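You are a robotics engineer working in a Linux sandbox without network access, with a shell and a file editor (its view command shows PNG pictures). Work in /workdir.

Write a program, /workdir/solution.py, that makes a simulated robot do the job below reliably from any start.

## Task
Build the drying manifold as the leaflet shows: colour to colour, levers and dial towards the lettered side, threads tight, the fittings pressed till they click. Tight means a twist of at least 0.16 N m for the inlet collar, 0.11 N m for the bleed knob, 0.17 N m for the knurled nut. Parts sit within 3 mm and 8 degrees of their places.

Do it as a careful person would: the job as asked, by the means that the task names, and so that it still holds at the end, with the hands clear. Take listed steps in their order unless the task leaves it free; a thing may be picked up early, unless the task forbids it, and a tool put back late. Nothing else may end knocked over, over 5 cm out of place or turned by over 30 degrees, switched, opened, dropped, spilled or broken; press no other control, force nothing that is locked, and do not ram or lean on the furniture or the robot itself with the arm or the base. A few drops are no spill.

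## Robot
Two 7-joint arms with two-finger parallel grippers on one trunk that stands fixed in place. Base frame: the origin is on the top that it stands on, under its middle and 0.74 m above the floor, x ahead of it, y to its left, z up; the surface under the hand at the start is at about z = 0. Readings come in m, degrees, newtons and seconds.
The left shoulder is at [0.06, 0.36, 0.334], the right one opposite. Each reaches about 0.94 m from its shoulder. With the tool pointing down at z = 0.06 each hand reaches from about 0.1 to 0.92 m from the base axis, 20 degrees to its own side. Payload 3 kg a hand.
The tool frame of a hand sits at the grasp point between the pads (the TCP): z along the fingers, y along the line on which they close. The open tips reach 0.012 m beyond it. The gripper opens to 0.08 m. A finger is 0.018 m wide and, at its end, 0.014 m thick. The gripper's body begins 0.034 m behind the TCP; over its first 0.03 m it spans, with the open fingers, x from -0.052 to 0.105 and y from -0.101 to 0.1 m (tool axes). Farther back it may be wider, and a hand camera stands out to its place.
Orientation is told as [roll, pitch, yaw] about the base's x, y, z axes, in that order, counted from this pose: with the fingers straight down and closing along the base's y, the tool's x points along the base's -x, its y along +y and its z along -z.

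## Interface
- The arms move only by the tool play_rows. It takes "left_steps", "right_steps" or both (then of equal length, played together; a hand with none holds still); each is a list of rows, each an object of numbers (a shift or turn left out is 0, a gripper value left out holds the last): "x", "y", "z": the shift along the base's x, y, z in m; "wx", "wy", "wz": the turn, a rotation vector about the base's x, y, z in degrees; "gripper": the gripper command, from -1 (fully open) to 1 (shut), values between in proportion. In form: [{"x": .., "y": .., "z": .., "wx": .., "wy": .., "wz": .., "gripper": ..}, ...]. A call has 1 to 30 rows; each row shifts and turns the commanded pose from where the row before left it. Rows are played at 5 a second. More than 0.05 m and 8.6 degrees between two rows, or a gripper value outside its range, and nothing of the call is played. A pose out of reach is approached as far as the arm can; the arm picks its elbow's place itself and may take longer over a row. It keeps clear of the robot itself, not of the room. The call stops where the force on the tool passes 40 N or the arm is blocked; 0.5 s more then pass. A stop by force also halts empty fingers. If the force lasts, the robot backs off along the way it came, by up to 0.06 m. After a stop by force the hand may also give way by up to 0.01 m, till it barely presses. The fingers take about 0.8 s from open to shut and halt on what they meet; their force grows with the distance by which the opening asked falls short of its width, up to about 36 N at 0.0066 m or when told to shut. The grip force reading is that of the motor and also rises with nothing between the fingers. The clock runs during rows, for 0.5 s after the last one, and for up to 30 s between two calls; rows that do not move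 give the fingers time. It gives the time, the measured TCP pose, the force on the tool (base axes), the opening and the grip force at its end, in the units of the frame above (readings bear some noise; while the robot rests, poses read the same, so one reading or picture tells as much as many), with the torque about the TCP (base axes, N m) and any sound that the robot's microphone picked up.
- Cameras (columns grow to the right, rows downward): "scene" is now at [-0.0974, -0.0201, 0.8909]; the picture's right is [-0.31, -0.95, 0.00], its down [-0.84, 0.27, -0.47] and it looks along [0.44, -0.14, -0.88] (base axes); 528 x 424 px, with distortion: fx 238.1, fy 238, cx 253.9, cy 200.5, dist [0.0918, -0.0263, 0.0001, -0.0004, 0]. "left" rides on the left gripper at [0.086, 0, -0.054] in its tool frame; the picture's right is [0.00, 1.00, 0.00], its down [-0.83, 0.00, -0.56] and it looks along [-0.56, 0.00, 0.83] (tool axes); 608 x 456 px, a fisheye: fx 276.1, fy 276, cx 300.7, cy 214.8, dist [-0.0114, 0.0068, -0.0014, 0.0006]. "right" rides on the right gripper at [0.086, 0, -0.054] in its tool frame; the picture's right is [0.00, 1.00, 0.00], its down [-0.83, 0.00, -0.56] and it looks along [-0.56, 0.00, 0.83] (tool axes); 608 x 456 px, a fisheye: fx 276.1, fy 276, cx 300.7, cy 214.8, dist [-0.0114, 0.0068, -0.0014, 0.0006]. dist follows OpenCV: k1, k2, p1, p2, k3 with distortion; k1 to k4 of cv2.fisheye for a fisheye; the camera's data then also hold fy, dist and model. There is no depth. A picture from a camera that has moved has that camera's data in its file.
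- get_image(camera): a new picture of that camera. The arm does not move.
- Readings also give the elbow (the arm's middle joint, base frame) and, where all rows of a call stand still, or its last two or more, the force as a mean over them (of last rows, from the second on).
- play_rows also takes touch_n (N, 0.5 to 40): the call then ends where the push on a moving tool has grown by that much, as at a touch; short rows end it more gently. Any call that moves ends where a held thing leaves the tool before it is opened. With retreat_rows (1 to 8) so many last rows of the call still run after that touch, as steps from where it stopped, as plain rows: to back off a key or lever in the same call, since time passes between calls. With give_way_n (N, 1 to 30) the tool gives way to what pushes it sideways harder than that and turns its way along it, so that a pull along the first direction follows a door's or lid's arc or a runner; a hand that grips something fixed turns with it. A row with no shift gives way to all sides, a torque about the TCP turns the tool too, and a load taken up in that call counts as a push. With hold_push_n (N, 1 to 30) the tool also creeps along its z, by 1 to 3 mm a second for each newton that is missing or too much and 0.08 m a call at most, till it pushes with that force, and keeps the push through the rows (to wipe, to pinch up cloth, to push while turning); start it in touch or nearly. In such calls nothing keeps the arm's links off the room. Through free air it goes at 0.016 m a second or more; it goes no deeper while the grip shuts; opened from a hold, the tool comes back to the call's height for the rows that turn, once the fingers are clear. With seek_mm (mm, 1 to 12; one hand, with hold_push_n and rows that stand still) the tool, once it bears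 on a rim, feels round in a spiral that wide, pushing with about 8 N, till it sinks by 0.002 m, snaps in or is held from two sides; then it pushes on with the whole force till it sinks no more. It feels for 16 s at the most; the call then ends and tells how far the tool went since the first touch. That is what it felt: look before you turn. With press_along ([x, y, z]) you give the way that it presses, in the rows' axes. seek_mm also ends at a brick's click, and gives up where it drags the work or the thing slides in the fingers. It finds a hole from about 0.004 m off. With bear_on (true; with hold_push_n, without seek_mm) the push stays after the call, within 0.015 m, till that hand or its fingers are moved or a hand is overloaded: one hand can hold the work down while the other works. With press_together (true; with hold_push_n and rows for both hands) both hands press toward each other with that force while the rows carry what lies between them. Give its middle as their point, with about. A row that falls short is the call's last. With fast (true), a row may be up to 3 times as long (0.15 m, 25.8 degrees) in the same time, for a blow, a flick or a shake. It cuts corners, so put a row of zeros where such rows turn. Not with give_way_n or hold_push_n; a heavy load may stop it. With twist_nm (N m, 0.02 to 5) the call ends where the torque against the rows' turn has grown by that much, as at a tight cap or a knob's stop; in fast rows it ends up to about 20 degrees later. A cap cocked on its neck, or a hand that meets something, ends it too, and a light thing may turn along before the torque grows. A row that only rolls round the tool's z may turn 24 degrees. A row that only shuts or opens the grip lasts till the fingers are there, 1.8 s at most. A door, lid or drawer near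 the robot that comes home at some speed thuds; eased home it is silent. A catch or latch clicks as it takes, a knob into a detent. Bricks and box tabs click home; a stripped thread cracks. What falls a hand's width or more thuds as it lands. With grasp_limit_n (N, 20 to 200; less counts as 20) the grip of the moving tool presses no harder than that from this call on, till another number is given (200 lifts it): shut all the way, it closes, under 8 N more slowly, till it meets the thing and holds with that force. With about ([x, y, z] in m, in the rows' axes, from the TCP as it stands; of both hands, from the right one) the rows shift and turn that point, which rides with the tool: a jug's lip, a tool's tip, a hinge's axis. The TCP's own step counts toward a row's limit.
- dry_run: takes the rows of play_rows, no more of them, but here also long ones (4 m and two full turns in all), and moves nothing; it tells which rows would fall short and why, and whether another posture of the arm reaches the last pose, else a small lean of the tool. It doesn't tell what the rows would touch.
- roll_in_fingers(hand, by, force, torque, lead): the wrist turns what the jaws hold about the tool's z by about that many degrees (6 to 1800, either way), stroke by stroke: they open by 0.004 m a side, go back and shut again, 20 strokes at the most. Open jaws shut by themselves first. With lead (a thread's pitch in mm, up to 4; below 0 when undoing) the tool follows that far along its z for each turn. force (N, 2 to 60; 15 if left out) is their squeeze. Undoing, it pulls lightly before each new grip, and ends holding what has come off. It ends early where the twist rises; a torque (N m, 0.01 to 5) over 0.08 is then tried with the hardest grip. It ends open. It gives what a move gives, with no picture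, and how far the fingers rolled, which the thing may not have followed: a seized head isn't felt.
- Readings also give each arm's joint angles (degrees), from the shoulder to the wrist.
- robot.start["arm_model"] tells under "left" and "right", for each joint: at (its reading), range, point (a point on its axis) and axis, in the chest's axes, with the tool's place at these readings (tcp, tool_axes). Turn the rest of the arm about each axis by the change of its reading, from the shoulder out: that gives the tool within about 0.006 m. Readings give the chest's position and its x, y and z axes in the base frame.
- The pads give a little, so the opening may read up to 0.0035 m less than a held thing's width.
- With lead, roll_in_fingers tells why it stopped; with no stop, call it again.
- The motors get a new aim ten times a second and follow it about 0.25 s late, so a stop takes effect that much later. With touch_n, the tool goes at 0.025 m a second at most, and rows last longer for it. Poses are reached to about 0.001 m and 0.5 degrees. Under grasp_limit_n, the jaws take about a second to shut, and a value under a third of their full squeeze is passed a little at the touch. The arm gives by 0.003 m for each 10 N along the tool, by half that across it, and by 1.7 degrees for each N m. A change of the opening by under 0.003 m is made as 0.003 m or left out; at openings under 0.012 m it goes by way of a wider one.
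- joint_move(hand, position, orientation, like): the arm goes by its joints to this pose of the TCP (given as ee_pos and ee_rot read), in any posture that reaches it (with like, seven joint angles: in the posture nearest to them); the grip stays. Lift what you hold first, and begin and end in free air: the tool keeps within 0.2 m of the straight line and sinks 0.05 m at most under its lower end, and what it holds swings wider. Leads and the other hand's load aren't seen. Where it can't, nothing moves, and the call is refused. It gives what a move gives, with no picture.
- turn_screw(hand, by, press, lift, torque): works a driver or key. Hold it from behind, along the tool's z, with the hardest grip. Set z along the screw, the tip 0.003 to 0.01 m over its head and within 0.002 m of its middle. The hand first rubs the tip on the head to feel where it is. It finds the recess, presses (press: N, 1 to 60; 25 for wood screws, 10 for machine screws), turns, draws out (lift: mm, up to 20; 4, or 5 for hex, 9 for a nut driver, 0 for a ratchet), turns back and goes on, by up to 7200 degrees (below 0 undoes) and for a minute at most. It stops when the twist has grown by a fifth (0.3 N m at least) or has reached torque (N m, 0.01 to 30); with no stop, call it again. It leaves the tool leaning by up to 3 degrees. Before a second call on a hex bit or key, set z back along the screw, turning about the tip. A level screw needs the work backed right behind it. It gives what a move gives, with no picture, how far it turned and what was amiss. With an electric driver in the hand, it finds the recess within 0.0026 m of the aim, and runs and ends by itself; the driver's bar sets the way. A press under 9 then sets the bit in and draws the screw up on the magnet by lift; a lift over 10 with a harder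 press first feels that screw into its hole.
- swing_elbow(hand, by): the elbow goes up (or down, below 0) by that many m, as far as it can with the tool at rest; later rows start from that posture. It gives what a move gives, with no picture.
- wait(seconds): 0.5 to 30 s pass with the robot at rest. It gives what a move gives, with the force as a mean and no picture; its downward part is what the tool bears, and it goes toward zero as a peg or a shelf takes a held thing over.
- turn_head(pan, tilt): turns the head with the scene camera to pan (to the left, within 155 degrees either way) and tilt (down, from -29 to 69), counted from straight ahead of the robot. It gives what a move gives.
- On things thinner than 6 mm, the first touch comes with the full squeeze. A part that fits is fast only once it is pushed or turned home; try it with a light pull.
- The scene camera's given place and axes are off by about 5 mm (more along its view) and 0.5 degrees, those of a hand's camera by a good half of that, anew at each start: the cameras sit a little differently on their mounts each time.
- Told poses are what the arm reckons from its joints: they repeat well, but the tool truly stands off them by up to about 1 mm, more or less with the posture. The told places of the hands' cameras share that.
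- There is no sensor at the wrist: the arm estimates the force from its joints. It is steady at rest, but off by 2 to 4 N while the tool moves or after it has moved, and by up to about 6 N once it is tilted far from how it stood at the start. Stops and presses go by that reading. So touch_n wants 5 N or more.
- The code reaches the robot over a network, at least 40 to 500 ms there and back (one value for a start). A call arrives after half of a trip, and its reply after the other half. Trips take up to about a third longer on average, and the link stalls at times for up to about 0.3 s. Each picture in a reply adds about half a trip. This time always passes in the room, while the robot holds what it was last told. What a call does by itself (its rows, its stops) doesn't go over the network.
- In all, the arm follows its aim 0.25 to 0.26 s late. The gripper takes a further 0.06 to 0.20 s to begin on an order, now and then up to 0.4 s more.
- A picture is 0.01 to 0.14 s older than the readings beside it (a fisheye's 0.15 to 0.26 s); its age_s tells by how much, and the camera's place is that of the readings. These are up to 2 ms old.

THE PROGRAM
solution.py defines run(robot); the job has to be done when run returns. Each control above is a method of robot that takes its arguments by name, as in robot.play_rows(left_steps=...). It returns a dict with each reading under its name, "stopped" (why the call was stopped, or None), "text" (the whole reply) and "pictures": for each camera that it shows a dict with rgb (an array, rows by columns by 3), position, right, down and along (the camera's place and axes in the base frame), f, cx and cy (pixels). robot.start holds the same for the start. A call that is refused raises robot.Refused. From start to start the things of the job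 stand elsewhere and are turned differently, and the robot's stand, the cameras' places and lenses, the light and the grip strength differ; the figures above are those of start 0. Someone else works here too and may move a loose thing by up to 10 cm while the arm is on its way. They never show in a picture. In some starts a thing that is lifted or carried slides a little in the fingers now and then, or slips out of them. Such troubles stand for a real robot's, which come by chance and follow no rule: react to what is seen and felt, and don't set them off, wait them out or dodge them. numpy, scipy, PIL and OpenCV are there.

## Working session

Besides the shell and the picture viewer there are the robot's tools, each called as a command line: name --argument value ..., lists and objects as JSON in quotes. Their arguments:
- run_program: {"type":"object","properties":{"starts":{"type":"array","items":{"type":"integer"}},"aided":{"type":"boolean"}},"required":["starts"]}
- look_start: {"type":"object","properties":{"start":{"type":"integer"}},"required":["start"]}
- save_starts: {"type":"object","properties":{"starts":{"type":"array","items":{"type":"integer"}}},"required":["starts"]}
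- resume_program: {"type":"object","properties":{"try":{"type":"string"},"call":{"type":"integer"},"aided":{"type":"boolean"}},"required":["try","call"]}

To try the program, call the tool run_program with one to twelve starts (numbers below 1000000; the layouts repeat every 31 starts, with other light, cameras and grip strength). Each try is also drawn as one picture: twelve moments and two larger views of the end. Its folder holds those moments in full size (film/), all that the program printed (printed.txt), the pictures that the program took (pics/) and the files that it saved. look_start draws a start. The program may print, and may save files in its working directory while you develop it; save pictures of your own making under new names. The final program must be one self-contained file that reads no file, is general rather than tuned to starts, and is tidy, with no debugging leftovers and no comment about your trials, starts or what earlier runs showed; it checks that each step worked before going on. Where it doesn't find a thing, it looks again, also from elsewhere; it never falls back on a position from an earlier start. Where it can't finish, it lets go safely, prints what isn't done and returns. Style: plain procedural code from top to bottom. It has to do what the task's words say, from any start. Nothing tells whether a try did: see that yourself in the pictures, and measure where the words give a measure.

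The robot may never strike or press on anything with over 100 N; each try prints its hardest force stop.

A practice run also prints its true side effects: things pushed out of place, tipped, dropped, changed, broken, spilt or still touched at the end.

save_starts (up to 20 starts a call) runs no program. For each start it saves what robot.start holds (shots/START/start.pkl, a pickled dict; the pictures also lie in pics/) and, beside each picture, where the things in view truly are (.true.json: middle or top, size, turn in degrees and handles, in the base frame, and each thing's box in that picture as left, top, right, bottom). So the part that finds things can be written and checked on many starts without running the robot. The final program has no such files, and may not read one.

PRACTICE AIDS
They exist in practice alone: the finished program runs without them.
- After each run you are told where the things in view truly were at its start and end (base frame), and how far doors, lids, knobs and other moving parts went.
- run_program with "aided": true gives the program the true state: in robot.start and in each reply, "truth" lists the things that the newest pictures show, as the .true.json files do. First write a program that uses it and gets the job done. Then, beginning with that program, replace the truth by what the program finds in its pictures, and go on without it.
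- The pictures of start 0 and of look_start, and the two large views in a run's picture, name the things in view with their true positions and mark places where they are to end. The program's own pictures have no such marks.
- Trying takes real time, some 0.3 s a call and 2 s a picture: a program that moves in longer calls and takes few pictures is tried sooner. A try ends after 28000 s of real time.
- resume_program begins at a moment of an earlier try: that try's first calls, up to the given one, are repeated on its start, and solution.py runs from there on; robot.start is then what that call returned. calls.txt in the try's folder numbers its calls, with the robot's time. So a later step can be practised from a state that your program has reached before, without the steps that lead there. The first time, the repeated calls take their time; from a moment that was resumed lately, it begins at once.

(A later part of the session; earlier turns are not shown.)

```bash
cd /workdir && cat dev/parts/55_look.py dev/parts/60_plan.py
```

```text
# ---------------------------------------------------------------- looking

CAMERA_AT = np.array([0.086, 0, -0.054])
CAMERA_ALONG = np.array([-0.56, 0, 0.83])


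def strain(hand, point):
    """How far a point lies from the distance at which the arm works best."""
    return abs(length(point[:2] - arms[hand]['points'][0][:2]) - 0.48)


def look_from(hand, eye, yaw, pitch):
    """A view from as near to eye as the arm gets, or None."""
    pose = tool_down(eye, yaw, pitch) @ shift(-CAMERA_AT)
    inward = unit(np.r_[0.42, 0.25 if hand == 'left' else -0.25, pose[2, 3]] - pose[:3, 3])
    for step in np.arange(0, 0.15, 0.02):
        path = route(hand, shift(inward * step) @ pose)
        if path:
            move(hand, path, 0.08)
            return photograph(hand)
    return None


def look_at(point, count=2, first_yaw=0, side=0 * UP):
    """Close views of a point from ways that differ, by choice from this side of it."""
    screens = [each for each in surroundings() if not near([each], point, 0.012)] + placed(BLOCK_BODY, world['block'])
    ring = point + np.array([(0, 0, 0), (0.02, 0, 0), (-0.02, 0, 0), (0, 0.02, 0), (0, -0.02, 0)])
    options = []
    for hand, yaw, pitch, distance in itertools.product(
            HANDS, range(first_yaw, first_yaw + 360, 30), range(-30, 46, 15), (0.17, 0.21, 0.26, 0.31)):
        pose = tool_down(point, yaw, pitch) @ shift(-CAMERA_AT - CAMERA_ALONG * distance)
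        eye = apply(pose, CAMERA_AT)
        if lift_needed(hand_shape(0.08), pose) < 0.012:
            hidden = (cast(screens, eye, unit(ring - eye))[1] < length(ring - eye) - 5 * MM).sum()
            way = unit(eye - point)
            cost = hidden + 20 * distance + abs(pitch - 5) / 20 + 6 * strain(hand, backed(pose, 0.2)[:3, 3]) - 4 * way @ side
            options.append((cost, hand, pose, way))
    views, ways = [], []
    for _, hand, pose, way in sorted(options, key=lambda option: option[0])[:250]:
        if len(views) < count and all(angle_between(way, other) > 40 for other in ways) and route(hand, pose):
            park(OTHER[hand])
            path = route(hand, pose)
            if path and move(hand, path, 0.08):
                views.append(photograph(hand))
                ways.append(way)
    return views


def seat_of(part):
    return world['block'] @ part['seat']


def place_block(block):
    """Notes the block's pose; what sits in it goes along."""
    for part in world['parts']:
        if part['seater'] and part['pose'] is not None:
            part['pose'] = block @ inverse(world['block']) @ part['pose']
    world['block'] = block


def sight_block(views, screens):
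    """Fits the block's pose anew; if it has been shifted far, searches for it round its old place."""
    block, give = world['block'], (3 * MM, 3 * MM, 1e-6, 1e-3, 1e-3, 1.5)
    for _ in range(2):
        block = refine(BLOCK_FACE, block, views, screens, give, (8, 5, 3, 2.5))
        if likeness(BLOCK_FACE, block, views, screens)[0] > 0.35:
            place_block(refine(BLOCK_FACE[1:], block, views, screens, give, (5, 3, 2.5)))
            return
        block = search(BLOCK_FACE, [block @ turn(UP, yaw) for yaw in range(-8, 9, 2)], views, screens, 0.03, 3 * MM)[0][1]
    raise Setback('the block is not where it was')


# The survey's views: ahead and aside of the board's middle, height, yaw and pitch; the first two see the cloths.
SURVEY = [(0.14, 0.37, 0.28, 90, 25), (0.08, 0.37, 0.28, 90, 25), (0.07, 0.27, 0.24, 0, 20), (-0.08, 0.27, 0.24, 0, 34),
          (-0.085, 0.08, 0.24, 0, 34), (0.085, 0.08, 0.24, 0, 15), (0.05, 0.06, 0.21, 80, 15), (0.05, 0.13, 0.21, -90, 5)]


def sweep(hand, stations):
    """One hand's views over its half of the board."""
    side = 1 if hand == 'left' else -1
    park(OTHER[hand])
    views = [look_from(hand, world['board'][:3, 3] * (1, 1, 0) + (x, side * y, z), side * yaw, pitch)
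             for x, y, z, yaw, pitch in stations]
    return [view for view in views if view]


def survey():
    """Finds the block, the board, the cloths and the parts, and calibrates the hands' cameras."""
    for hand in HANDS:
        hoist(hand)
        park(hand)
    found = sight_kit(photograph('scene'))
    require(found, 'the block is not in sight')
    place_block(found[0])
    world['board'] = found[1]
    views = {hand: sweep(hand, SURVEY) for hand in HANDS}
    for hand in HANDS:
        place_block(calibrate(hand, views[hand], found[0]))
    both = views['left'] + views['right']
    sight_block(both, [])
    world['board'] = refine(BOARD, world['board'], both, placed(BLOCK_BODY, world['block']),
                            (0.01, 0.01, 1e-6, 1e-3, 1e-3, 2), (16, 10, 6, 3))
    world['cloths'] = []
    world['cloths'] = [each for hand in HANDS for each in find_cloths(views[hand][:2])]
    find_parts(both, world['board'][:3, 3] + 0.02 * AHEAD, 0.3, 0.4)


def refit(part, pose, views):
    """The pose near this one at which the views show a part, with its likeness."""
    kind, spot = part['kind'], apply(pose, middle_of(SHAPES[part['kind']]))
    screens = near(surroundings(part), spot, 0.09)
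    pose = settle(SHAPES[kind], pose, views, screens)
    return max((belief(kind, pose, views, screens), pose), best_at(kind, spot, views, screens), key=lambda result: result[0])


def confirm(part, views):
    """Fits a part and its neighbours anew, as they may have rolled; it loses its pose if the views don't show it there."""
    spot, pose, others = centre(part), part['pose'], neighbours(part, 0.1)
    part.update(pose=None, last=spot)
    for other in others:
        before = likeness(SHAPES[other['kind']], other['pose'], views, near(surroundings(other), centre(other), 0.09))[0]
        score, moved = refit(other, other['pose'], views) if before < 0.5 else (0, None)
        if score > max(SURE, before + 0.1) and not overlaps(other, moved):
            other['pose'] = moved
    score, pose = refit(part, pose, views)
    if score > SURE and not overlaps(part, pose):
        part.update(pose=pose, score=score)
    else:
        world['misses'].append(spot)


def locate(part):
    """Looks closely at a part; if it isn't where it was seen last, looks for it nearby and then everywhere."""
    for search_round in range(3):
        if part['pose'] is None and search_round < 2 and part['last'] is not None:
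            find_parts(look_at(part['last'], 3, 15 * search_round), part['last'], 0.15, 0.15)
        if part['pose'] is None:
            views = [view for hand in HANDS for view in sweep(hand, SURVEY[2:])]
            find_parts(views, world['board'][:3, 3] + 0.02 * AHEAD, 0.36, 0.45)
        views = [] if part['pose'] is None else look_at(centre(part), 2, 15 * search_round)
        if views:
            confirm(part, views)
        if part['pose'] is not None:
            return
    raise Setback('not found')


# ---------------------------------------------------------------- choosing grips

# How each part is taken near its top and near its foot: the level (mm) that the fingers may reach, and its width there.
GRIPS = {'filter': ((27, 36), (21, 36)), 'collar': ((35, 34), (21, 56)), 'eye': ((40, 16), (34, 38)),
         'nut': ((10, 25), (5.5, 16)), 'knob': ((14, 26), (10, 7)), 'gauge': ((43, 18), (22, 14)),
         'stopper': ((18.5, 20), (11, 11.6)), 'valve': ((30, 20), (11, 11.6)), 'tail': ((28, 12), (21, 17))}
PUSH = 0.035
PAD = np.array([(x, 0, z) for x in (-9, 9) for z in (-6, 12)]) * MM
FLATS = {'valve': [AHEAD], 'gauge': [SIDEWAYS, -SIDEWAYS], 'eye': [SIDEWAYS, -SIDEWAYS]}
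SPINS = {'valve': [0], 'gauge': [0], 'eye': [0, 180], 'nut': [90, -90]}


def grip_at(kind, end, rotation):
    """A grip near the top or the foot of a part, with the tool turned like this in the part's frame."""
    limit, across = np.array(GRIPS[family(kind)][end == 'foot']) * MM
    reach = apply(rotation, PAD)[:, 2]
    lever_hidden = family(kind) == 'valve' and end == 'top' and rotation[0, 0] < 0
    return dict(end=end, width=across, risk=3 * lever_hidden,
                pose=raised(rotation, limit - (reach.max() if end == 'foot' else reach.min())))


def upright(part):
    return abs(part['pose'][2, 2]) > 0.7


def square_grips(part):
    """The grips from above that lie flat against a part."""
    shape, up = SHAPES[part['kind']], part['pose'][2, :3]
    yaws = range(0, 360, 15) if upright(part) else (heading(up), heading(up) + 180)
    if part['kind'] in ('eye', 'gauge'):
        yaws = range(0, 360, 90)
    turns = [turn(UP, yaw) @ turn(SIDEWAYS, lean) @ FINGERS_DOWN for yaw in yaws for lean in (*range(-180, 180, 15), 56, -56)]
    grips = [grip_at(part['kind'], end, each) for each in turns if each[:3, 2] @ up < -0.55 for end in ('top', 'foot')]
    return [grip for grip in grips if abs(clearance(placed(hand_shape(grip['width']), grip['pose']), shape)) < 0.8 * MM]


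def pinches(part):
    """Grips across a lying part at any angle; it may turn in them, so they serve only to move it.

    Aslant, they are safe only near the part's middle."""
    middle = apply(part['pose'], SHAPES[part['kind']][0]['corners'].mean(axis=0))
    grid = level_grid(middle, 0.07, 0.07, MM)
    footprint = grid[heights(body(part), grid) > 0]
    grips = []
    for yaw, offset in itertools.product(range(0, 360, 15), (0, 4, -4, 9, -9, 16, -16)):
        axes = tool_down(middle, yaw) @ shift(AHEAD * offset * MM)
        points = apply(inverse(axes), footprint)
        between = points[abs(points[:, 0]) < 10 * MM, 1]
        if len(between) > 80 and np.ptp(between) < 0.071:
            slant = abs(axes[:3, 1] @ part['pose'][:3, 2])
            risk = 3 + abs(offset) * (0.1 + 0.5 * slant) + 1.5 * (0.7 < slant < 0.95)
            centred = inverse(part['pose']) @ axes @ shift(SIDEWAYS * (between.min() + between.max()) / 2)
            grips += [dict(end='any', width=np.ptp(between) + MM, risk=risk, pose=centred @ turn(SIDEWAYS, lean))
                      for lean in range(-45, 46, 15)]
    return grips


def room_at(pose, opening, solid):
    """The room round the open hand at this pose and on its way there; below 0 where it would touch something."""
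    shape = hand_shape(opening)
    if clearance(placed(shape, pose), solid) < 0.7 * MM:
        return -1
    return min(clearance(placed(shape, each), solid) for each in (raised(pose, 8 * MM), backed(pose, 0.025), backed(pose, 0.05)))


def fitted(grip, part, solid):
    """The grip clear of the ground, opened as wide and set as deep as there is room for; or None."""
    pose, shape = part['pose'] @ grip['pose'], body(part)
    if clearance(placed(hand_shape(grip['width'] + 5 * MM), raised(pose, 8 * MM)), solid) < 0:
        return None
    for slack, shallower in np.array([(14, 0), (9, 0), (9, 3), (5, 0), (5, 3), (9, 9.5)]) * MM:
        opening = min(grip['width'] + slack, 0.08)
        tips = apply(pose, corners_of(hand_shape(opening)[:2]))
        lift = max(0, (heights(supports(), tips) + 1.5 * MM - tips[:, 2]).max()) + shallower
        goal = raised(pose, lift)
        tall = upright(part) and corners_of(shape)[:, 2].max() - tips[:, 2].min() - lift > 8 * MM
        deep = lift < 8.6 * MM if shallower < 4 * MM else tall
        room = room_at(goal, opening, solid) if deep else -1
        if room > min(3 * MM, slack / 4) and clearance(placed(hand_shape(opening), goal), shape) > 1.5 * MM:
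            cost = (22 - min(room / MM, 8) - (slack - shallower) / MM) / 3
            return dict(grip, pose=inverse(part['pose']) @ goal, opening=opening, cost=cost)
    return None


def takings(part, grips, solid):
    """Those of these grips with which a hand can take a part where it rests, the best first."""
    solid = near(solid, centre(part), 0.25) + TABLE
    strains = {hand: strain(hand, centre(part)) for hand in HANDS}
    queue = sorted((grip['risk'] + angle_between(grip['pose'][:3, 2], -part['pose'][2, :3]) / 12, index, '', grip)
                   for index, grip in enumerate(grips))
    while queue:
        cost, index, hand, grip = heapq.heappop(queue)
        if hand:
            if route(hand, backed(part['pose'] @ grip['pose'], 0.05), [part['pose'] @ grip['pose']]):
                yield hand, grip
            continue
        grip = fitted(grip, part, solid)
        for hand in HANDS if grip else ():
            goal = part['pose'] @ grip['pose']
            total = cost + grip['cost'] + sum(1 + 4 * (other == hand and apart(goal, pose)[1] < 25)
                                              for other, pose in part['tried'] if apart(goal, pose)[0] < 0.025)
            rank = total + 8 * (strains[hand] - min(strains.values())) + (1 + goal[0, 0]) / 4
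            if total < 15 and strains[hand] < 0.42:
                heapq.heappush(queue, (rank, index, hand, dict(grip, cost=total)))


def any_taking(part, solid):
    """The best hand and grip with which to move a part at all, or None."""
    return next(takings(part, square_grips(part) + ([] if upright(part) else pinches(part)), solid), None)


def neighbours(part, within):
    """The loose parts round this one; first those that are near and tall."""
    loose = [other for other in world['parts'] if other is not part and other['pose'] is not None and not other['seater']]
    return sorted((other for other in loose if length(centre(other) - centre(part)) < within),
                  key=lambda other: length(centre(other) - centre(part)) - 2 * centre(other)[2])[:4]


def in_the_way(part):
    """The loose parts that keep the hands from this one."""
    others = neighbours(part, 0.14)
    for count in range(1, len(others) + 1):
        taking = any_taking(part, surroundings(part, *others[:count]))
        if taking:
            goal = part['pose'] @ taking[1]['pose']
            return [other for other in others[:count] if room_at(goal, taking[1]['opening'], body(other)) < 3 * MM]
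    return []


def pushes(part, solid, ways):
    """The steps in which a part can slide, each with how near it stays to what stands round it."""
    shape = body(part)
    axis, grid = np.array([each['corners'].mean(axis=0) for each in shape]), level_grid(centre(part), 0.12, 0.12, 4 * MM)
    above = heights(solid, grid) - corners_of(shape)[:, 2].min()
    walls, tall = grid[above > 4 * MM][:, :2], np.minimum(above[above > 4 * MM], 0.1)
    for way in ways:
        steps = [turn(UP, way)[:3, 0] * PUSH * share for share in (0.25, 0.5, 0.75, 1)]
        steps = list(itertools.takewhile(lambda step: clearance(placed(shape, shift(0.7 * step + 4 * MM * UP)), fixtures()) > -MM, steps))
        room = [(length((axis + step)[:, None, :2] - walls) - 0.4 * tall).min(initial=0.06) for step in [0] + steps]
        if len(steps) > 1 and room[-1] > room[0] + MM:
            yield -np.mean(room[1:]) / MM, way, length(steps[-1])


def stroking(part, start, step, solid):
    """The hand that can make this step with its fingers shut, with the step; None if there is none or it has been tried."""
    if all(clearance(placed(hand_shape(0), shift(step * by) @ start), solid) > MM for by in (0.5, 1)):
        for hand in sorted(HANDS, key=lambda hand: strain(hand, start[:3, 3])):
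            tried = any(other == hand and apart(start, pose)[0] < 8 * MM for other, pose in part['tried'])
            if not tried and route(hand, backed(start, 0.05), [start, shift(step) @ start]):
                return hand, start, step
    return None


def pushing(part):
    """The hand, its pose beside a part and the step with which it pushes the part farthest into the open; or None."""
    shape, solid = body(part), near(surroundings(part), centre(part), 0.25) + TABLE
    corners = np.vstack([corners_of(shape), shape[0]['corners'].mean(axis=0)])
    options = sorted((cost + abs(slant) / 8 + abs(aside) / 4 + abs(lean) / 8, way, far, slant, aside, roll, lean)
                     for (cost, way, far), slant, aside, roll, lean in itertools.product(
                         pushes(part, solid, range(0, 360, 15)), (0, 15, -15, 30, -30), (0, 8, -8, 16, -16), range(0, 360, 90), (0, 20, -20)))
    for _, way, far, slant, aside, roll, lean in options:
        step, toward = turn(UP, way)[:3, 0] * far, turn(UP, way + slant)
        start = tool_down(corners[-1] + toward[:3, 1] * aside * MM, way + slant + roll, lean)
        tips = apply(start, corners_of(FINGERS)[corners_of(FINGERS)[:, 2] > 0])
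        own, fingers = (apply(inverse(toward), points) for points in (corners, tips))
        beside = np.maximum(fingers[:, 1].min() - own[:, 1], own[:, 1] - fingers[:, 1].max())
        if beside[-1] > 0:
            continue
        back = toward[:3, 0] * (own[beside <= 0, 0].min() - fingers[:, 0].max() - 3.5 * MM)
        floor = heights(supports(), np.vstack([tips + back + step * by for by in (0, 0.5, 1)])).max() + 1.5 * MM
        start = shift(back + UP * (floor - tips[:, 2].min())) @ start
        on_end = abs(toward[:3, 0] @ part['pose'][:3, 2]) > 0.9 and beside[-1] < -4 * MM
        if floor < (corners[:, 2].max() - 2 * MM if on_end else corners[-1, 2] + 3 * MM) and room_at(start, 0, solid + shape) > MM:
            stroke = stroking(part, start, step, solid)
            if stroke:
                return stroke
    return None


def rolling_out(part):
    """The hand, its pose on top of a lying part and the step with which it rolls or drags the part sideways; or None."""
    shape, solid = body(part), near(surroundings(part), centre(part), 0.25) + TABLE
    crest = np.r_[shape[0]['corners'].mean(axis=0)[:2], corners_of(shape[:1])[:, 2].max()]
    ways = [] if upright(part) else sorted(pushes(part, solid, heading(part['pose'][:3, 2]) + np.array([90, -90])))
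    for (_, way, _), (roll, sole), aside in itertools.product(ways, ((90, 28), (270, 28), (0, 18), (180, 18)), (0, 7, -7)):
        axes = turn(UP, way)[:3, :3]
        start = tool_down(crest + axes @ (4 - sole / 2, aside, 13.5) * MM, way + roll)
        stroke = room_at(start, 0, solid + shape[1:]) > MM and stroking(part, start, axes[:, 0] * 2 * (sole - 8) * MM, solid)
        if stroke:
            return stroke + (True,)
    return None


def way_out(part):
    """The part to move first so as to free this one, with the stroke for it if it is not to be taken."""
    taking = any_taking(part, surroundings(part))
    easy = taking and taking[1]['cost'] < 7
    stroke = rolling_out(part) if not easy and family(part['kind']) in ('tail', 'stopper') else None
    if taking or stroke:
        return part, stroke
    for other in in_the_way(part) + neighbours(part, 0.06):
        if any_taking(other, surroundings(other)):
            return other, None
    racked = upright(part) and on_rack(heights(supports(), centre(part)[None])[0])
    stroke = None if racked else pushing(part) or rolling_out(part)
    if stroke:
        return part, stroke
    for other in neighbours(part, 0.14):
        if not other['tried'] and any_taking(other, surroundings(other)):
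            return other, None
    raise Setback('no hand can get at it')


def squared(kind, hold):
    """The pose in the hand of a part that is held by its top: midway between the fingers and with its flats against them."""
    x = hold[:3, 0] if family(kind) == 'valve' else SIDEWAYS * np.sign(hold[1, 0]) if kind in FLATS else AHEAD
    return frame(hold[:3, 3] * (1, 0, 1), hold[:3, 2] * (1, 0, 1), x)


def seating(hand, part, hold):
    """The best turn about its seat for a part held like this, or None."""
    solid = near(surroundings(part), seat_of(part)[:3, 3], 0.25)
    opening = (GRIPS[family(part['kind'])][0][1] + 9) * MM
    half = THREADS[part['kind']][1] if part['kind'] in THREADS else 10
    options = []
    for spin in SPINS.get(family(part['kind']), range(-180, 180, 15)):
        goal = seat_of(part) @ turn(UP, spin) @ inverse(squared(part['kind'], hold))
        room = room_at(goal, opening, solid)
        if room > MM:
            options.append((goal[0, 0] - min(room / MM, 10), spin, goal))
    return next((spin for _, spin, goal in sorted(options, key=lambda option: option[0])
                 if route(hand, raised(goal, 0.06), [goal @ turn(UP, by * half) for by in (0, 0.5, 1, 0, -0.5, -1)], tight=True)), None)


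def meeting(giver, part, hold):
    """The giving hand's pose and the other hand's grip for handing a part over, or None."""
    kind, gives = part['kind'], inverse(hold)
    solid = surroundings(part) + TABLE
    takes = [grip_at(kind, 'top', frame(0 * UP, -UP, x)) for x in FLATS.get(family(kind), [gives[:3, 1], -gives[:3, 1]])]
    takes = [grip for grip in takes if seating(OTHER[giver], part, inverse(grip['pose'])) is not None and clearance(
        placed(hand_shape(grip['width'] + 0.012), grip['pose']), placed(hand_shape(GRIPS[family(kind)][1][1] * MM), gives)) > MM]
    pair = frame(gives[:3, 3], gives[:3, 2] + UP, gives[:3, 2] - UP + 0.01 * gives[:3, 0])
    facing = frame(0 * UP, SIDEWAYS * (1 if giver == 'right' else -1), -UP)
    for roll, yaw, ahead, grip in itertools.product((0, 20, -20, 45, -45, 90, -90, 135, -135, 180), (0, 25, -25), (0.38, 0.46), takes):
        pose = shift([ahead, 0, 0.22]) @ turn(UP, yaw) @ turn(SIDEWAYS, roll) @ facing @ inverse(pair)
        give, take = pose @ gives, pose @ grip['pose']
        hands = placed(hand_shape(0.04), give) + placed(hand_shape(0.04), take)
        if (max(give[2, 2], take[2, 2]) < 0.1 and clearance(hands, solid) > 0.02 and route(giver, give, [backed(give, 0.06)])
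                and route(OTHER[giver], backed(take, 0.12), [take])):
            return give, grip
    return None


def straight(grip):
    return grip['end'] == 'top' and grip['pose'][2, 2] < -0.999


def by_foot(grip):
    return grip['end'] == 'foot' and grip['pose'][2, 2] > -0.01 and grip['pose'][2, 0] < 0.01


def plan(part):
    """The hand and grip with which a part gets to its seat, straight or by way of the other hand; or None."""
    grips = square_grips(part)
    for hand, grip in itertools.islice(takings(part, filter(straight, grips), surroundings(part)), 8):
        if seating(hand, part, inverse(grip['pose'])) is not None:
            return hand, grip
    for hand, grip in itertools.islice(takings(part, filter(by_foot, grips), surroundings(part)), 8):
        if meeting(hand, part, inverse(grip['pose'])):
            return hand, grip
    return None


def in_its_turn(part, pose, question):
    """The answer to a question about a part at this pose, once the parts before it are mounted."""
    poses = [other['pose'] for other in world['parts']]
    for other in itertools.takewhile(lambda other: other is not part, world['parts']):
        other['pose'] = seat_of(other)
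    part['pose'] = pose
    answer = question(part)
    for other, before in zip(world['parts'], poses):
        other['pose'] = before
    return answer


def easy_to_take(part):
    taking = any_taking(part, surroundings(part))
    return taking is not None and taking[1]['cost'] < 7


def free_spots(part):
    """Level places within both arms' reach, the roomiest first."""
    grid = level_grid(np.array([0.36, 0, 0]), 0.2, 0.3, 5 * MM)
    grid[..., 2] = heights(surroundings(part), grid)
    flat = cv2.morphologyEx(np.float32(grid[..., 2]), cv2.MORPH_GRADIENT, np.ones((3, 3))) < MM
    room = 5 * MM * cv2.distanceTransform(np.uint8(flat & (grid[..., 2] < BOARD_TOP + MM)), cv2.DIST_L2, 5)
    worth = (np.minimum(room, 0.045) - 0.15 * length(grid - (0.26, 0, 0)) + 0.05) * (room > 0.02)
    for hand in HANDS:
        worth *= length(grid[..., :2] - arms[hand]['points'][0][:2]) > 0.29
    spots = []
    for index in np.argsort(-worth.ravel())[:(worth > 0).sum()]:
        spot = grid.reshape(-1, 3)[index]
        if len(spots) < 20 and all(length((spot - other)[:2]) > 0.035 for other in spots + [part['last']]):
            spots.append(spot)
    return spots


def laydown(hand, part):
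    """Where this hand can put its part down, lying as it did, so that it is easy to take again; at worst its old place."""
    shape, hold, solid = SHAPES[part['kind']], part['hold'], surroundings(part) + TABLE
    opening = min(np.ptp(apply(hold, corners_of(shape))[:, 1]) + 8 * MM, 0.08)
    options = []
    for spot, yaw in itertools.product(free_spots(part), (0, 90, -90, 180, 45, -45, 135, -135)):
        pose = resting(shape, turn(UP, yaw) @ shift(-part['rested'][:3, 3]) @ part['rested'], spot)
        goal = pose @ inverse(hold)
        goal = raised(goal, max(0, spot[2] + 1.5 * MM - apply(goal, corners_of(hand_shape(opening)))[:, 2].min()))
        if (room_at(goal, opening, solid) > 3 * MM and clearance(placed(shape, raised(pose, 0.012)), solid) > 0.01
                and route(hand, raised(goal, 0.04), [goal, backed(goal, 0.05), raised(backed(goal, 0.05), 0.1)])):
            chosen = in_its_turn(part, pose, plan)
            options.append((chosen[1]['cost'] if chosen else 99, goal))
            if options[-1][0] < 2 or len(options) == 16:
                break
    return min(options, key=lambda option: option[0], default=(0, part['rested'] @ inverse(hold)))[1]
```

```bash
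cd /workdir && cat dev/parts/70_work.py
```

```text
# ---------------------------------------------------------------- handling

def gripping(hand, across):
    return -4 * MM < width(hand) - across < 2 * MM


def empty(hand):
    return width(hand) < 3 * MM


def carry(hand, goal, onward=()):
    travel(hand, goal, None, onward)
    require(gripping(hand, held_by(hand)['width']), 'it left the fingers')


def take(hand, part, grip):
    """Shuts the fingers on a resting part, after a last look from just above it."""
    shape, pose = SHAPES[part['kind']], part['pose']
    goal = pose @ grip['pose']
    again = any(apart(goal, earlier)[0] < 0.02 for _, earlier in part['tried'])
    part['tried'].append((hand, goal))
    park(OTHER[hand])
    travel(hand, backed(goal, 0.05), grip['opening'], [goal])
    views, screens = [photograph(hand)], near(surroundings(part), centre(part), 0.12)
    seen = refine(shape, pose, views, screens, (2 * MM, 2 * MM, 1e-6, 1e-3, 1e-3, 3), (5, 3, 2))
    if likeness(shape, seen, views, screens)[0] > 0.2:
        pose, goal = seen, seen @ grip['pose']
    else:
        require(again, 'it is no longer there')
    feel(hand, backed(goal, 0.035))
    require(feel(hand, goal), 'the fingers met something')
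    move(hand, [goal], touch_n=6)
    jaws(hand, 0)
    if not (gripping(hand, grip['width']) or grip['end'] == 'any' and 7 * MM < width(hand) < grip['width']):
        if empty(hand):
            world['misses'].append(centre(part))
            part.update(last=centre(part), pose=None, seater=None, rolled=0)
        jaws(hand, grip['opening'])
        raise Setback('the fingers did not close on it')
    hold = inverse(tool(hand)) @ pose
    hold[1, 3] = inverse(grip['pose'])[1, 3]
    part.update(hand=hand, hold=hold, width=grip['width'], last=centre(part), rested=pose, pose=None)


def pick(hand, part, grip):
    take(hand, part, grip)
    move(hand, [raised(tool(hand), 0.04)])
    require(not empty(hand), 'it left the fingers')


def release(part):
    """Opens the fingers a little and draws the hand back."""
    hand = part['hand']
    pose = tool(hand) @ part['hold']
    jaws(hand, min(max(width(hand), part['width'] - MM) + 0.01, 0.08))
    part.update(hand=None, pose=pose)
    move(hand, [backed(tool(hand), 0.05)])


def put_down(part):
    hand = part['hand']
    goal = laydown(hand, part)
    travel(hand, raised(goal, 0.04), None, [goal])
    require(not empty(hand), 'it left the fingers')
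    feel(hand, raised(goal, 5 * MM))
    creep(hand, raised(goal, -MM), 5)
    release(part)


def push(part, hand, start, step, on_top=False):
    """Moves a part towards the open with the shut fingers: pushes it with their side, or bears on it and draws it along."""
    part['tried'].append((hand, start))
    park(OTHER[hand])
    travel(hand, backed(start, 0.05), 0, [start, shift(step) @ start])
    feel(hand, backed(start, 0.03))
    require(feel(hand, start), 'the fingers met something')
    if on_top:
        play(hand, still(4) + rows_along(start, [shift(step) @ start], 3 * MM), hold_push_n=5)
    else:
        feel(hand, shift(step) @ start, 7)
    part['pose'] = shift((0.5 if on_top else 0.8) * (tool(hand) - start)[:3, 3] * (1, 1, 0)) @ part['pose']
    eased = raised(tool(hand), 7 * MM) if on_top else shift(-0.1 * step) @ tool(hand)
    move(hand, [eased, backed(eased, 0.05)])


def free(part):
    """Moves a part into the open; if no hand gets at it, moves a neighbour away or pushes the part out."""
    first, stroke = way_out(part)
    if stroke:
        push(part, *stroke)
        return
    if first is not part:
        locate(first)
    taking = any_taking(first, surroundings(first))
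    require(taking, 'no hand can get at it')
    pick(taking[0], first, taking[1])
    put_down(first)


def regard(part, views, give):
    """Corrects the pose of a part in the fingers, which can slide and turn only between their faces."""
    shape, at = SHAPES[part['kind']], tool(part['hand'])
    hands = [each for hand in HANDS for each in placed(hand_shape(width(hand)), tool(hand))[:2]]
    pose = at @ part['hold']
    axes = frame(pose[:3, 3], pose[:3, 2], cross(at[:3, 1], pose[:3, 2]))
    pose = refine(shape, pose, views, hands, give, (8, 6, 4), axes)
    pose = refine(shape, aimed(shape, pose, views, hands, 45), views, hands, give, (4, 3, 2), axes)
    part['hold'] = inverse(at) @ pose
    return likeness(shape, pose, views, hands)[0]


def hand_over(part):
    """Passes a part that is held by its foot to the other hand, which takes it by its top."""
    giver, taker = part['hand'], OTHER[part['hand']]
    found = meeting(giver, part, part['hold'])
    require(found, 'the hands cannot meet')
    give, grip = found
    carry(giver, give, [backed(give, 0.06)])
    meet = give @ part['hold'] @ grip['pose']
    travel(taker, backed(meet, 0.12), grip['width'] + 0.012, [meet])
    require(move(taker, [backed(meet, 0.05)]), 'the hands cannot meet')
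    seen = regard(part, [photograph(taker), photograph(giver)], (3 * MM, MM, 3 * MM, 1, 6, 10))
    require(seen > 0.22, 'it has turned in the fingers')
    pose = tool(giver) @ part['hold']
    move(taker, [backed(pose @ grip['pose'], 0.03)])
    require(feel(taker, pose @ grip['pose'], 8), 'the hands cannot meet')
    move(taker, [pose @ grip['pose']], touch_n=8)
    hold = inverse(tool(taker)) @ pose
    jaws(taker, 0)
    if not gripping(taker, grip['width']):
        jaws(taker, grip['width'] + 0.012)
        raise Setback('the other hand did not close on it')
    jaws(giver, part['width'] + 0.012)
    part.update(hand=taker, hold=hold, width=grip['width'], rested=shift(part['rested'][:3, 3]))
    move(giver, [backed(tool(giver), 0.06)])
    park(giver)


def fetch(part):
    """Gets a part into a hand, held by its top."""
    for _ in range(6):
        locate(part)
        chosen = plan(part)
        if chosen:
            pick(chosen[0], part, chosen[1])
            if not straight(chosen[1]):
                hand_over(part)
            return
        free(part)
    raise Setback('no hand can get at it')


def prepare(part):
    """Moves a part into the open now if it would be hard to take in its turn."""
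    for _ in range(5):
        if part['pose'] is not None and part['score'] > SURE and in_its_turn(part, part['pose'], easy_to_take):
            return
        locate(part)
        if in_its_turn(part, part['pose'], easy_to_take):
            return
        free(part)


# ---------------------------------------------------------------- mounting

# How far above its seat (mm) each part meets the rim, and how far where it rests once it has gone in.
ENTRIES = {'filter': (24, 0), 'collar': (26, 6), 'eye': (21, 0), 'nut': (17, 8), 'knob': (12, 9)}
PUSH_FIT = (13, 5)
# For each thread: the turn (degrees) that it takes, half a stroke, and the fingertips' level (mm).
THREADS = {'collar': (1080, 60, 41), 'nut': (2150, 33, 10), 'knob': (2150, 60, 15)}


def rise(part):
    """How far the held part's foot is above its seat."""
    return (tool(part['hand']) @ part['hold'])[2, 3] - seat_of(part)[2, 3]


def bear_down(hand, force):
    """Presses along the tool till it sinks no more."""
    for _ in range(4):
        before = tool(hand)[2, 3]
        play(hand, still(5), hold_push_n=force)
        if before - tool(hand)[2, 3] < 3 * MM:
            return


def ease(hand):
    """Takes the load off the tool where it stands, so that it doesn't jerk the part when the fingers open."""
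    play(hand, still(7), hold_push_n=4, give_way_n=4)


def seated_parts(*but):
    return [each for part in world['parts'] if part['seater'] and part['pose'] is not None
            and not any(part is other for other in but) for each in body(part)]


def peck(part, level):
    """Sets a part down anew round the spot where it met the rim, till it sinks; rubbing would turn what it stands on."""
    hand = part['hand']
    above = raised(tool(hand), 2 * MM)
    offsets = [turn(UP, 137.5 * index)[:3, 0] * (1, 0.6, 0) * MM * np.sqrt(index) for index in range(2, 14)]
    for offset in offsets + [0 * UP]:
        if rise(part) > level:
            move(hand, [raised(tool(hand), 2 * MM), above @ shift(offset)])
            bear_down(hand, 7)


def enter(part):
    """Lowers the held part into its place, feeling for it where it lands on the rim."""
    hand, kind = part['hand'], part['kind']
    rim, rest = np.array(ENTRIES.get(kind, PUSH_FIT)) * MM
    if seating(hand, part, part['hold']) is None:
        park(hand)
    spin = seating(hand, part, part['hold'])
    require(spin is not None, 'its seat is out of reach')
    for reach in (4, 6, 8):
        part['hold'] = squared(kind, part['hold'])
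        goal = seat_of(part) @ turn(UP, spin) @ inverse(part['hold'])
        carry(hand, raised(goal, 0.105 - seat_of(part)[2, 3]), [goal])
        views = [photograph(hand)]
        sight_block(views, seated_parts() + placed(SHAPES[kind], tool(hand) @ part['hold']))
        regard(part, views, (0.3 * MM, 0.5 * MM, 0.5 * MM, 0.1, 0.5, 5))
        part['hold'] = squared(kind, part['hold'])
        goal = seat_of(part) @ turn(UP, spin) @ inverse(part['hold'])
        feel(hand, raised(goal, rim + 5 * MM))
        creep(hand, raised(goal, -2 * MM), 6)
        bear_down(hand, 7)
        if family(kind) == 'tail':
            peck(part, (rim + rest) / 2)
        if rise(part) > (rim + rest) / 2:
            play(hand, still(10), hold_push_n=8, seek_mm=reach)
        require(gripping(hand, part['width']), 'it left the fingers')
        if rise(part) < (rim + rest) / 2:
            part['seater'] = hand
            return
    raise Setback('it did not go in')


def rolling(angle, step):
    count = int(abs(angle) / step) + 1
    return [{'wz': float(angle / count)} for _ in range(count)]


def wind(part, middle, half, step, twist):
    """Takes a new grip on a threaded part and turns it on, from half degrees before the middle to as many beyond it.

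    Tells whether the twist rose by that much."""
    hand = part['hand']
    pull = np.array(state['reading'][hand + '_ft_force']) * (1, 1, 0)
    jaws(hand, part['width'] + 8 * MM)
    offset, off_turn = gap(tool(hand), middle)
    settling = row_of(offset * (0, 0, 0.5) + pull * 0.1 * MM * (length(pull) > 4), off_turn * (0.5, 0.5, 0))
    play(hand, [settling] + rolling(half + off_turn[2], 23) + [gripper(0)])
    if not gripping(hand, part['width']):
        jaws(hand, 0)
    require(gripping(hand, part['width']), 'the fingers did not close on it')
    stopped = play(hand, rolling(-2 * half, step) + still(2), twist_nm=twist)['stopped']
    part['rolled'] += half - gap(middle, tool(hand))[1][2]
    return 'torque' in str(stopped)


def screw(part):
    """Turns a threaded part in strokes that clear its neighbours, short ones at the end, and tells whether it got tight."""
    hand, (turns, half, level) = part['hand'], THREADS[part['kind']]
    pose = tool(hand) @ part['hold']
    foot = np.r_[pose[:2, 3], seat_of(part)[2, 3]]
    middle = frame(foot + UP * (level + 12) * MM, -UP, tool(hand)[:3, 0])
    jaws(hand, part['width'] + 8 * MM)
    require(feel(hand, middle, 8), 'the fingers met something')
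    part['hold'] = inverse(middle) @ frame(foot, UP, pose[:3, 0])
    firm, last = 0, max(part['rolled'], turns) + 0.4 * turns
    while firm < 3 and part['rolled'] < last:
        ending = firm or turns - 2 * half < part['rolled'] < turns + 150
        firm = firm + 1 if wind(part, middle, *((12, 12.5, 0.2) if ending else (half, 23, 0.3))) else 0
    return firm == 3 and part['rolled'] > 0.8 * turns


def press(part):
    """Presses a fitting till it clicks; if it doesn't, rocks it between the fingers' faces, as it may sit askew."""
    hand = part['hand']
    for force, rock in ((26, 0), (30, 0), (28, 4), (28, 4), (28, -12), (28, -4)):
        if not state['clicked']:
            pivot = shift(UP * ((inverse(tool(hand)) @ seat_of(part))[2, 3] - 9 * MM))
            rocked = tool(hand) @ pivot @ turn(SIDEWAYS, rock) @ inverse(pivot)
            play(hand, rows_along(tool(hand), [rocked], 0.4 * MM) + still(9), hold_push_n=force, give_way_n=4)
    ease(hand)


def inspect(part, views):
    """Fits the pose of a part in its seat to the views and tells how well they show it there."""
    shape = SHAPES[part['kind']]
    sight_block(views, seated_parts())
    screens = near(surroundings(part), seat_of(part)[:3, 3], 0.12)
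    pose = aimed(shape, frame(seat_of(part)[:3, 3], UP, part['pose'][:3, 0]), views, screens, 90)
    levels = np.arange(0, 0.013, MM)[:, None] * UP
    pose = shift(levels[likeness(shape, pose, views, screens, levels).argmax()]) @ pose
    poses = [pose] + [pose @ turn(UP, 180)] * (part['kind'] == 'gauge')
    poses = [refine(shape, each, views, screens, (0.3 * MM, 0.3 * MM, 2 * MM, 0.01, 0.01, 8), (5, 4, 3, 2)) for each in poses]
    part['pose'] = max(poses, key=lambda each: likeness(shape, each, views, screens)[0])
    return likeness(shape, part['pose'], views, screens)[0]


def close_views(part):
    """Views of a part in its seat; of a valve, from the side of its lever."""
    return look_at(centre(part), side=seat_of(part)[:3, 0] * (family(part['kind']) == 'valve'))


def askew(part):
    """By how many degrees a lever or the dial misses the lettered side."""
    return heading((inverse(seat_of(part)) @ part['pose'])[:3, 0]) if family(part['kind']) in ('valve', 'gauge') else 0


def regain(part):
    """Takes hold of a part in its seat again: turns a fitting that has clicked the right way, draws out what is loose."""
    inspect(part, close_views(part))
    hand, error = part['seater'], askew(part)
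    if family(part['kind']) not in FLATS:
        spin = seating(hand, part, part['hold']) or 0
        part['pose'] = frame(part['pose'][:3, 3], UP, (seat_of(part) @ turn(UP, spin))[:3, 0])
    grip = grip_at(part['kind'], 'top', frame(0 * UP, -UP, inverse(part['hold'])[:3, 0]))
    under_tail = family(part['kind']) == 'valve' and world['parts'][-1]['mounted']
    take(hand, part, dict(grip, pose=raised(grip['pose'], 9 * MM * under_tail), opening=grip['width'] + 9 * MM))
    if state['clicked']:
        play(hand, rolling(-error, 3) + still(2))
    elif not play(hand, [{'z': MM}] * 12, touch_n=6)['stopped']:
        part.update(seater=None, rolled=0)


def mount(part):
    """Puts a part in its place, makes it fast and checks it; called again, it goes on from what it finds."""
    kind = part['kind']
    if part['seater']:
        regain(part)
    else:
        fetch(part)
    if not part['seater']:
        state['clicked'] = False
        enter(part)
    if kind in ENTRIES:
        ease(part['hand'])
    else:
        press(part)
    tight = kind not in THREADS or screw(part)
    release(part)
    inspect(part, close_views(part) if kind == 'gauge' else [photograph(part['seater'])])
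    require(tight, 'it is not tight')
    require(kind in ENTRIES or state['clicked'], 'it has not clicked')
    require(abs(askew(part)) < 4, 'it does not face the lettered side')
    part.update(pose=frame(seat_of(part)[:3, 3], UP, part['pose'][:3, 0]), mounted=True)


def straighten(valve):
    """Checks a valve's lever once the tails are on, and turns it back if it has gone round."""
    inspect(valve, close_views(valve))
    if abs(askew(valve)) > 5:
        valve['mounted'], state['clicked'] = False, True
        mount(valve)
    valve['mounted'] = True


def recover():
    """Lets go of what a hand still holds, where that is safe, and takes the hands away."""
    for hand in HANDS:
        part = held_by(hand)
        if part and part['seater']:
            release(part)
        elif part and empty(hand):
            part.update(hand=None, last=tool(hand)[:3, 3] * (1, 1, 0) + UP * 0.02)
    for hand in sorted(HANDS, key=lambda hand: held_by(hand) is not None):
        if held_by(hand):
            put_down(held_by(hand))
        else:
            move(hand, [backed(tool(hand), 0.05)])
        park(hand)


def persist(name, action, *arguments):
    """Tries a step till it works, a few times at most, and tells whether it did."""
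    for attempt in range(7):
        try:
            if attempt > 0:
                recover()
            if attempt == 4:
                survey()
            action(*arguments)
            return True
        except Exception as trouble:
            print(f'{name}: {trouble}')
    return False


def kit():
    """The parts in the leaflet's order, each with its seat in the block's frame; x points to the lettered side."""
    steps = [('filter', BACK_ROW, BORE, -16), ('collar', BACK_ROW, BORE, 0), ('eye', BACK_ROW, np.mean(STUDS), 0)]
    steps += [('nut', BACK_ROW, y, 4) for y in STUDS]
    steps += [('knob', BACK_ROW, KNOB_HOLE, -12), ('gauge', BACK_ROW, GAUGE_HOLE, -13)]
    steps += [('stopper', PORT_ROW, y, -13) for colour, y in PORTS if colour == 'black']
    steps += [(f'{colour} {name}', PORT_ROW, y, z) for name, z in (('valve', -13), ('tail', 22))
              for colour, y in PORTS if colour != 'black']
    return [dict(kind=kind, seat=shift(np.array(place) * MM) @ turn(UP, 180), pose=None, last=None, hand=None,
                 seater=None, mounted=False, tried=[], rolled=0) for kind, *place in steps]


def run(robot):
    state.update(robot=robot, reading=robot.start, clicked=False)
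    read_arms(robot.start)
    world.update(parts=kit(), cloths=[], misses=[])
    if persist('survey', survey):
        for part in world['parts']:
            if not persist(part['kind'], prepare, part):
                persist('letting go', recover)
        if all(persist(part['kind'], mount, part) for part in world['parts']):
            for part in world['parts']:
                if family(part['kind']) == 'valve':
                    persist(part['kind'], straighten, part)
    persist('letting go', recover)
    missing = [part['kind'] for part in world['parts'] if not part['mounted']]
    print('Not done: ' + ', '.join(missing) if missing else 'The manifold is built.')
```

```bash
cd /workdir && grep -n '^==' runs/036_start161/log.txt | cut -c1-100 | tail -32; cat dev/lg.py
```

```text
9:== free 3 nut call 72 t 119 real 250
33:== free 7 stopper call 119 t 189 real 304
41:== free 7 stopper call 158 t 263 real 366
49:== free 7 stopper call 196 t 327 real 407
54:== free 7 stopper call 215 t 368 real 429
58:== free 15 yellow tail call 237 t 412 real 459
63:== free 16 green tail call 266 t 463 real 490
66:== mount 0 filter call 277 t 487 real 502
80:== mount 1 collar call 310 t 536 real 539
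110:== mount 2 eye call 389 t 676 real 730
123:== mount 3 nut call 422 t 725 real 771
177:== mount 4 nut call 572 t 971 real 1027
179:== free 4 nut call 581 t 987 real 1038
239:== mount 5 knob call 756 t 1291 real 1350
279:== mount 6 gauge call 863 t 1507 real 1557
292:== mount 6 gauge call 919 t 1603 real 1622
297:== mount 6 gauge call 1003 t 1758 real 1734
306:== mount 6 gauge call 1180 t 2097 real 2010
313:== mount 6 gauge call 1405 t 2487 real 2424
318:== mount 6 gauge call 1491 t 2690 real 2607
327:== mount 6 gauge call 1670 t 3032 real 2935
340:== end call 1852 t 3389 real 3277
import sys,re
out=[];dr=0;tw=[]
full='-t' in sys.argv
for l in open(f'/workdir/runs/{sys.argv[1]}/log.txt' if '/' not in sys.argv[1] else sys.argv[1]):
    l=l.rstrip()
    if 'dry_run' in l: dr+=1; continue
    if 'twist_nm' in l and not full:
        m=re.search(r'p\[ *(\S+) +(\S+) +(\S+) *\].* w(\S+)',l); s=re.search(r'row (\d+) \([^)]*\): the (\w+)',l)
        tw.append(f"{float(m[3]):.0f}"+(f"{s[2][0].upper()}{s[1]}" if s else '')+('!w0' if float(m[4])<2 else '')); continue
    if tw: out.append('   tw '+' '.join(tw)); tw=[]
    if dr>3: out.append(f'   ({dr} dry)')
    dr=0
    if l.startswith('  block') and '-b' not in sys.argv: continue
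    if 'regard before' in l and '-b' not in sys.argv: continue
    l=re.sub(r",? ?\"(left|right) joints allow a turn about the tool's z of\": (\[[^\]]*\]|'[^']*'|\"[^\"]*\")",'',l)
    l=re.sub(r"; the commanded pose[^'\"]*(row's line[^'\"]*)?",'',l)
    l=l.replace("the force on the tool changed by as much as was asked","touch").replace("it sank and bears again, or is held from two sides","sank").replace("stopped in row","row").replace("'stopped': ","").replace('play_rows','').replace(" hand)",")")
    l=re.sub(r"'s line, as far along as the tool got",'',l); l=re.sub(r", 'row \d+ \((left|right)\)': [\"'][^\"']*[\"']",'',l); l=re.sub(r", 'stops so far': '[^']*'",'',l)
    l=l.replace("the force on the tool passed its limit at 40 N (the readings are from after the stop)","40N").replace(" (left)","").replace(" (right)","").replace("'hold_push_n': ","hp").replace("'seek_mm': ","seek").replace("{}","").replace(" tool went since the first touch","").replace("true tilt","tt")
    l=re.sub(r"[{}'\"]","",l); l=re.sub(r" +"," ",l).replace("[ ","[").replace(" ]","]"); l=re.sub(r" m-?\d\.\d+ w"," w",l) if not full else l
    out.append(l)
print('\n'.join(out))
```

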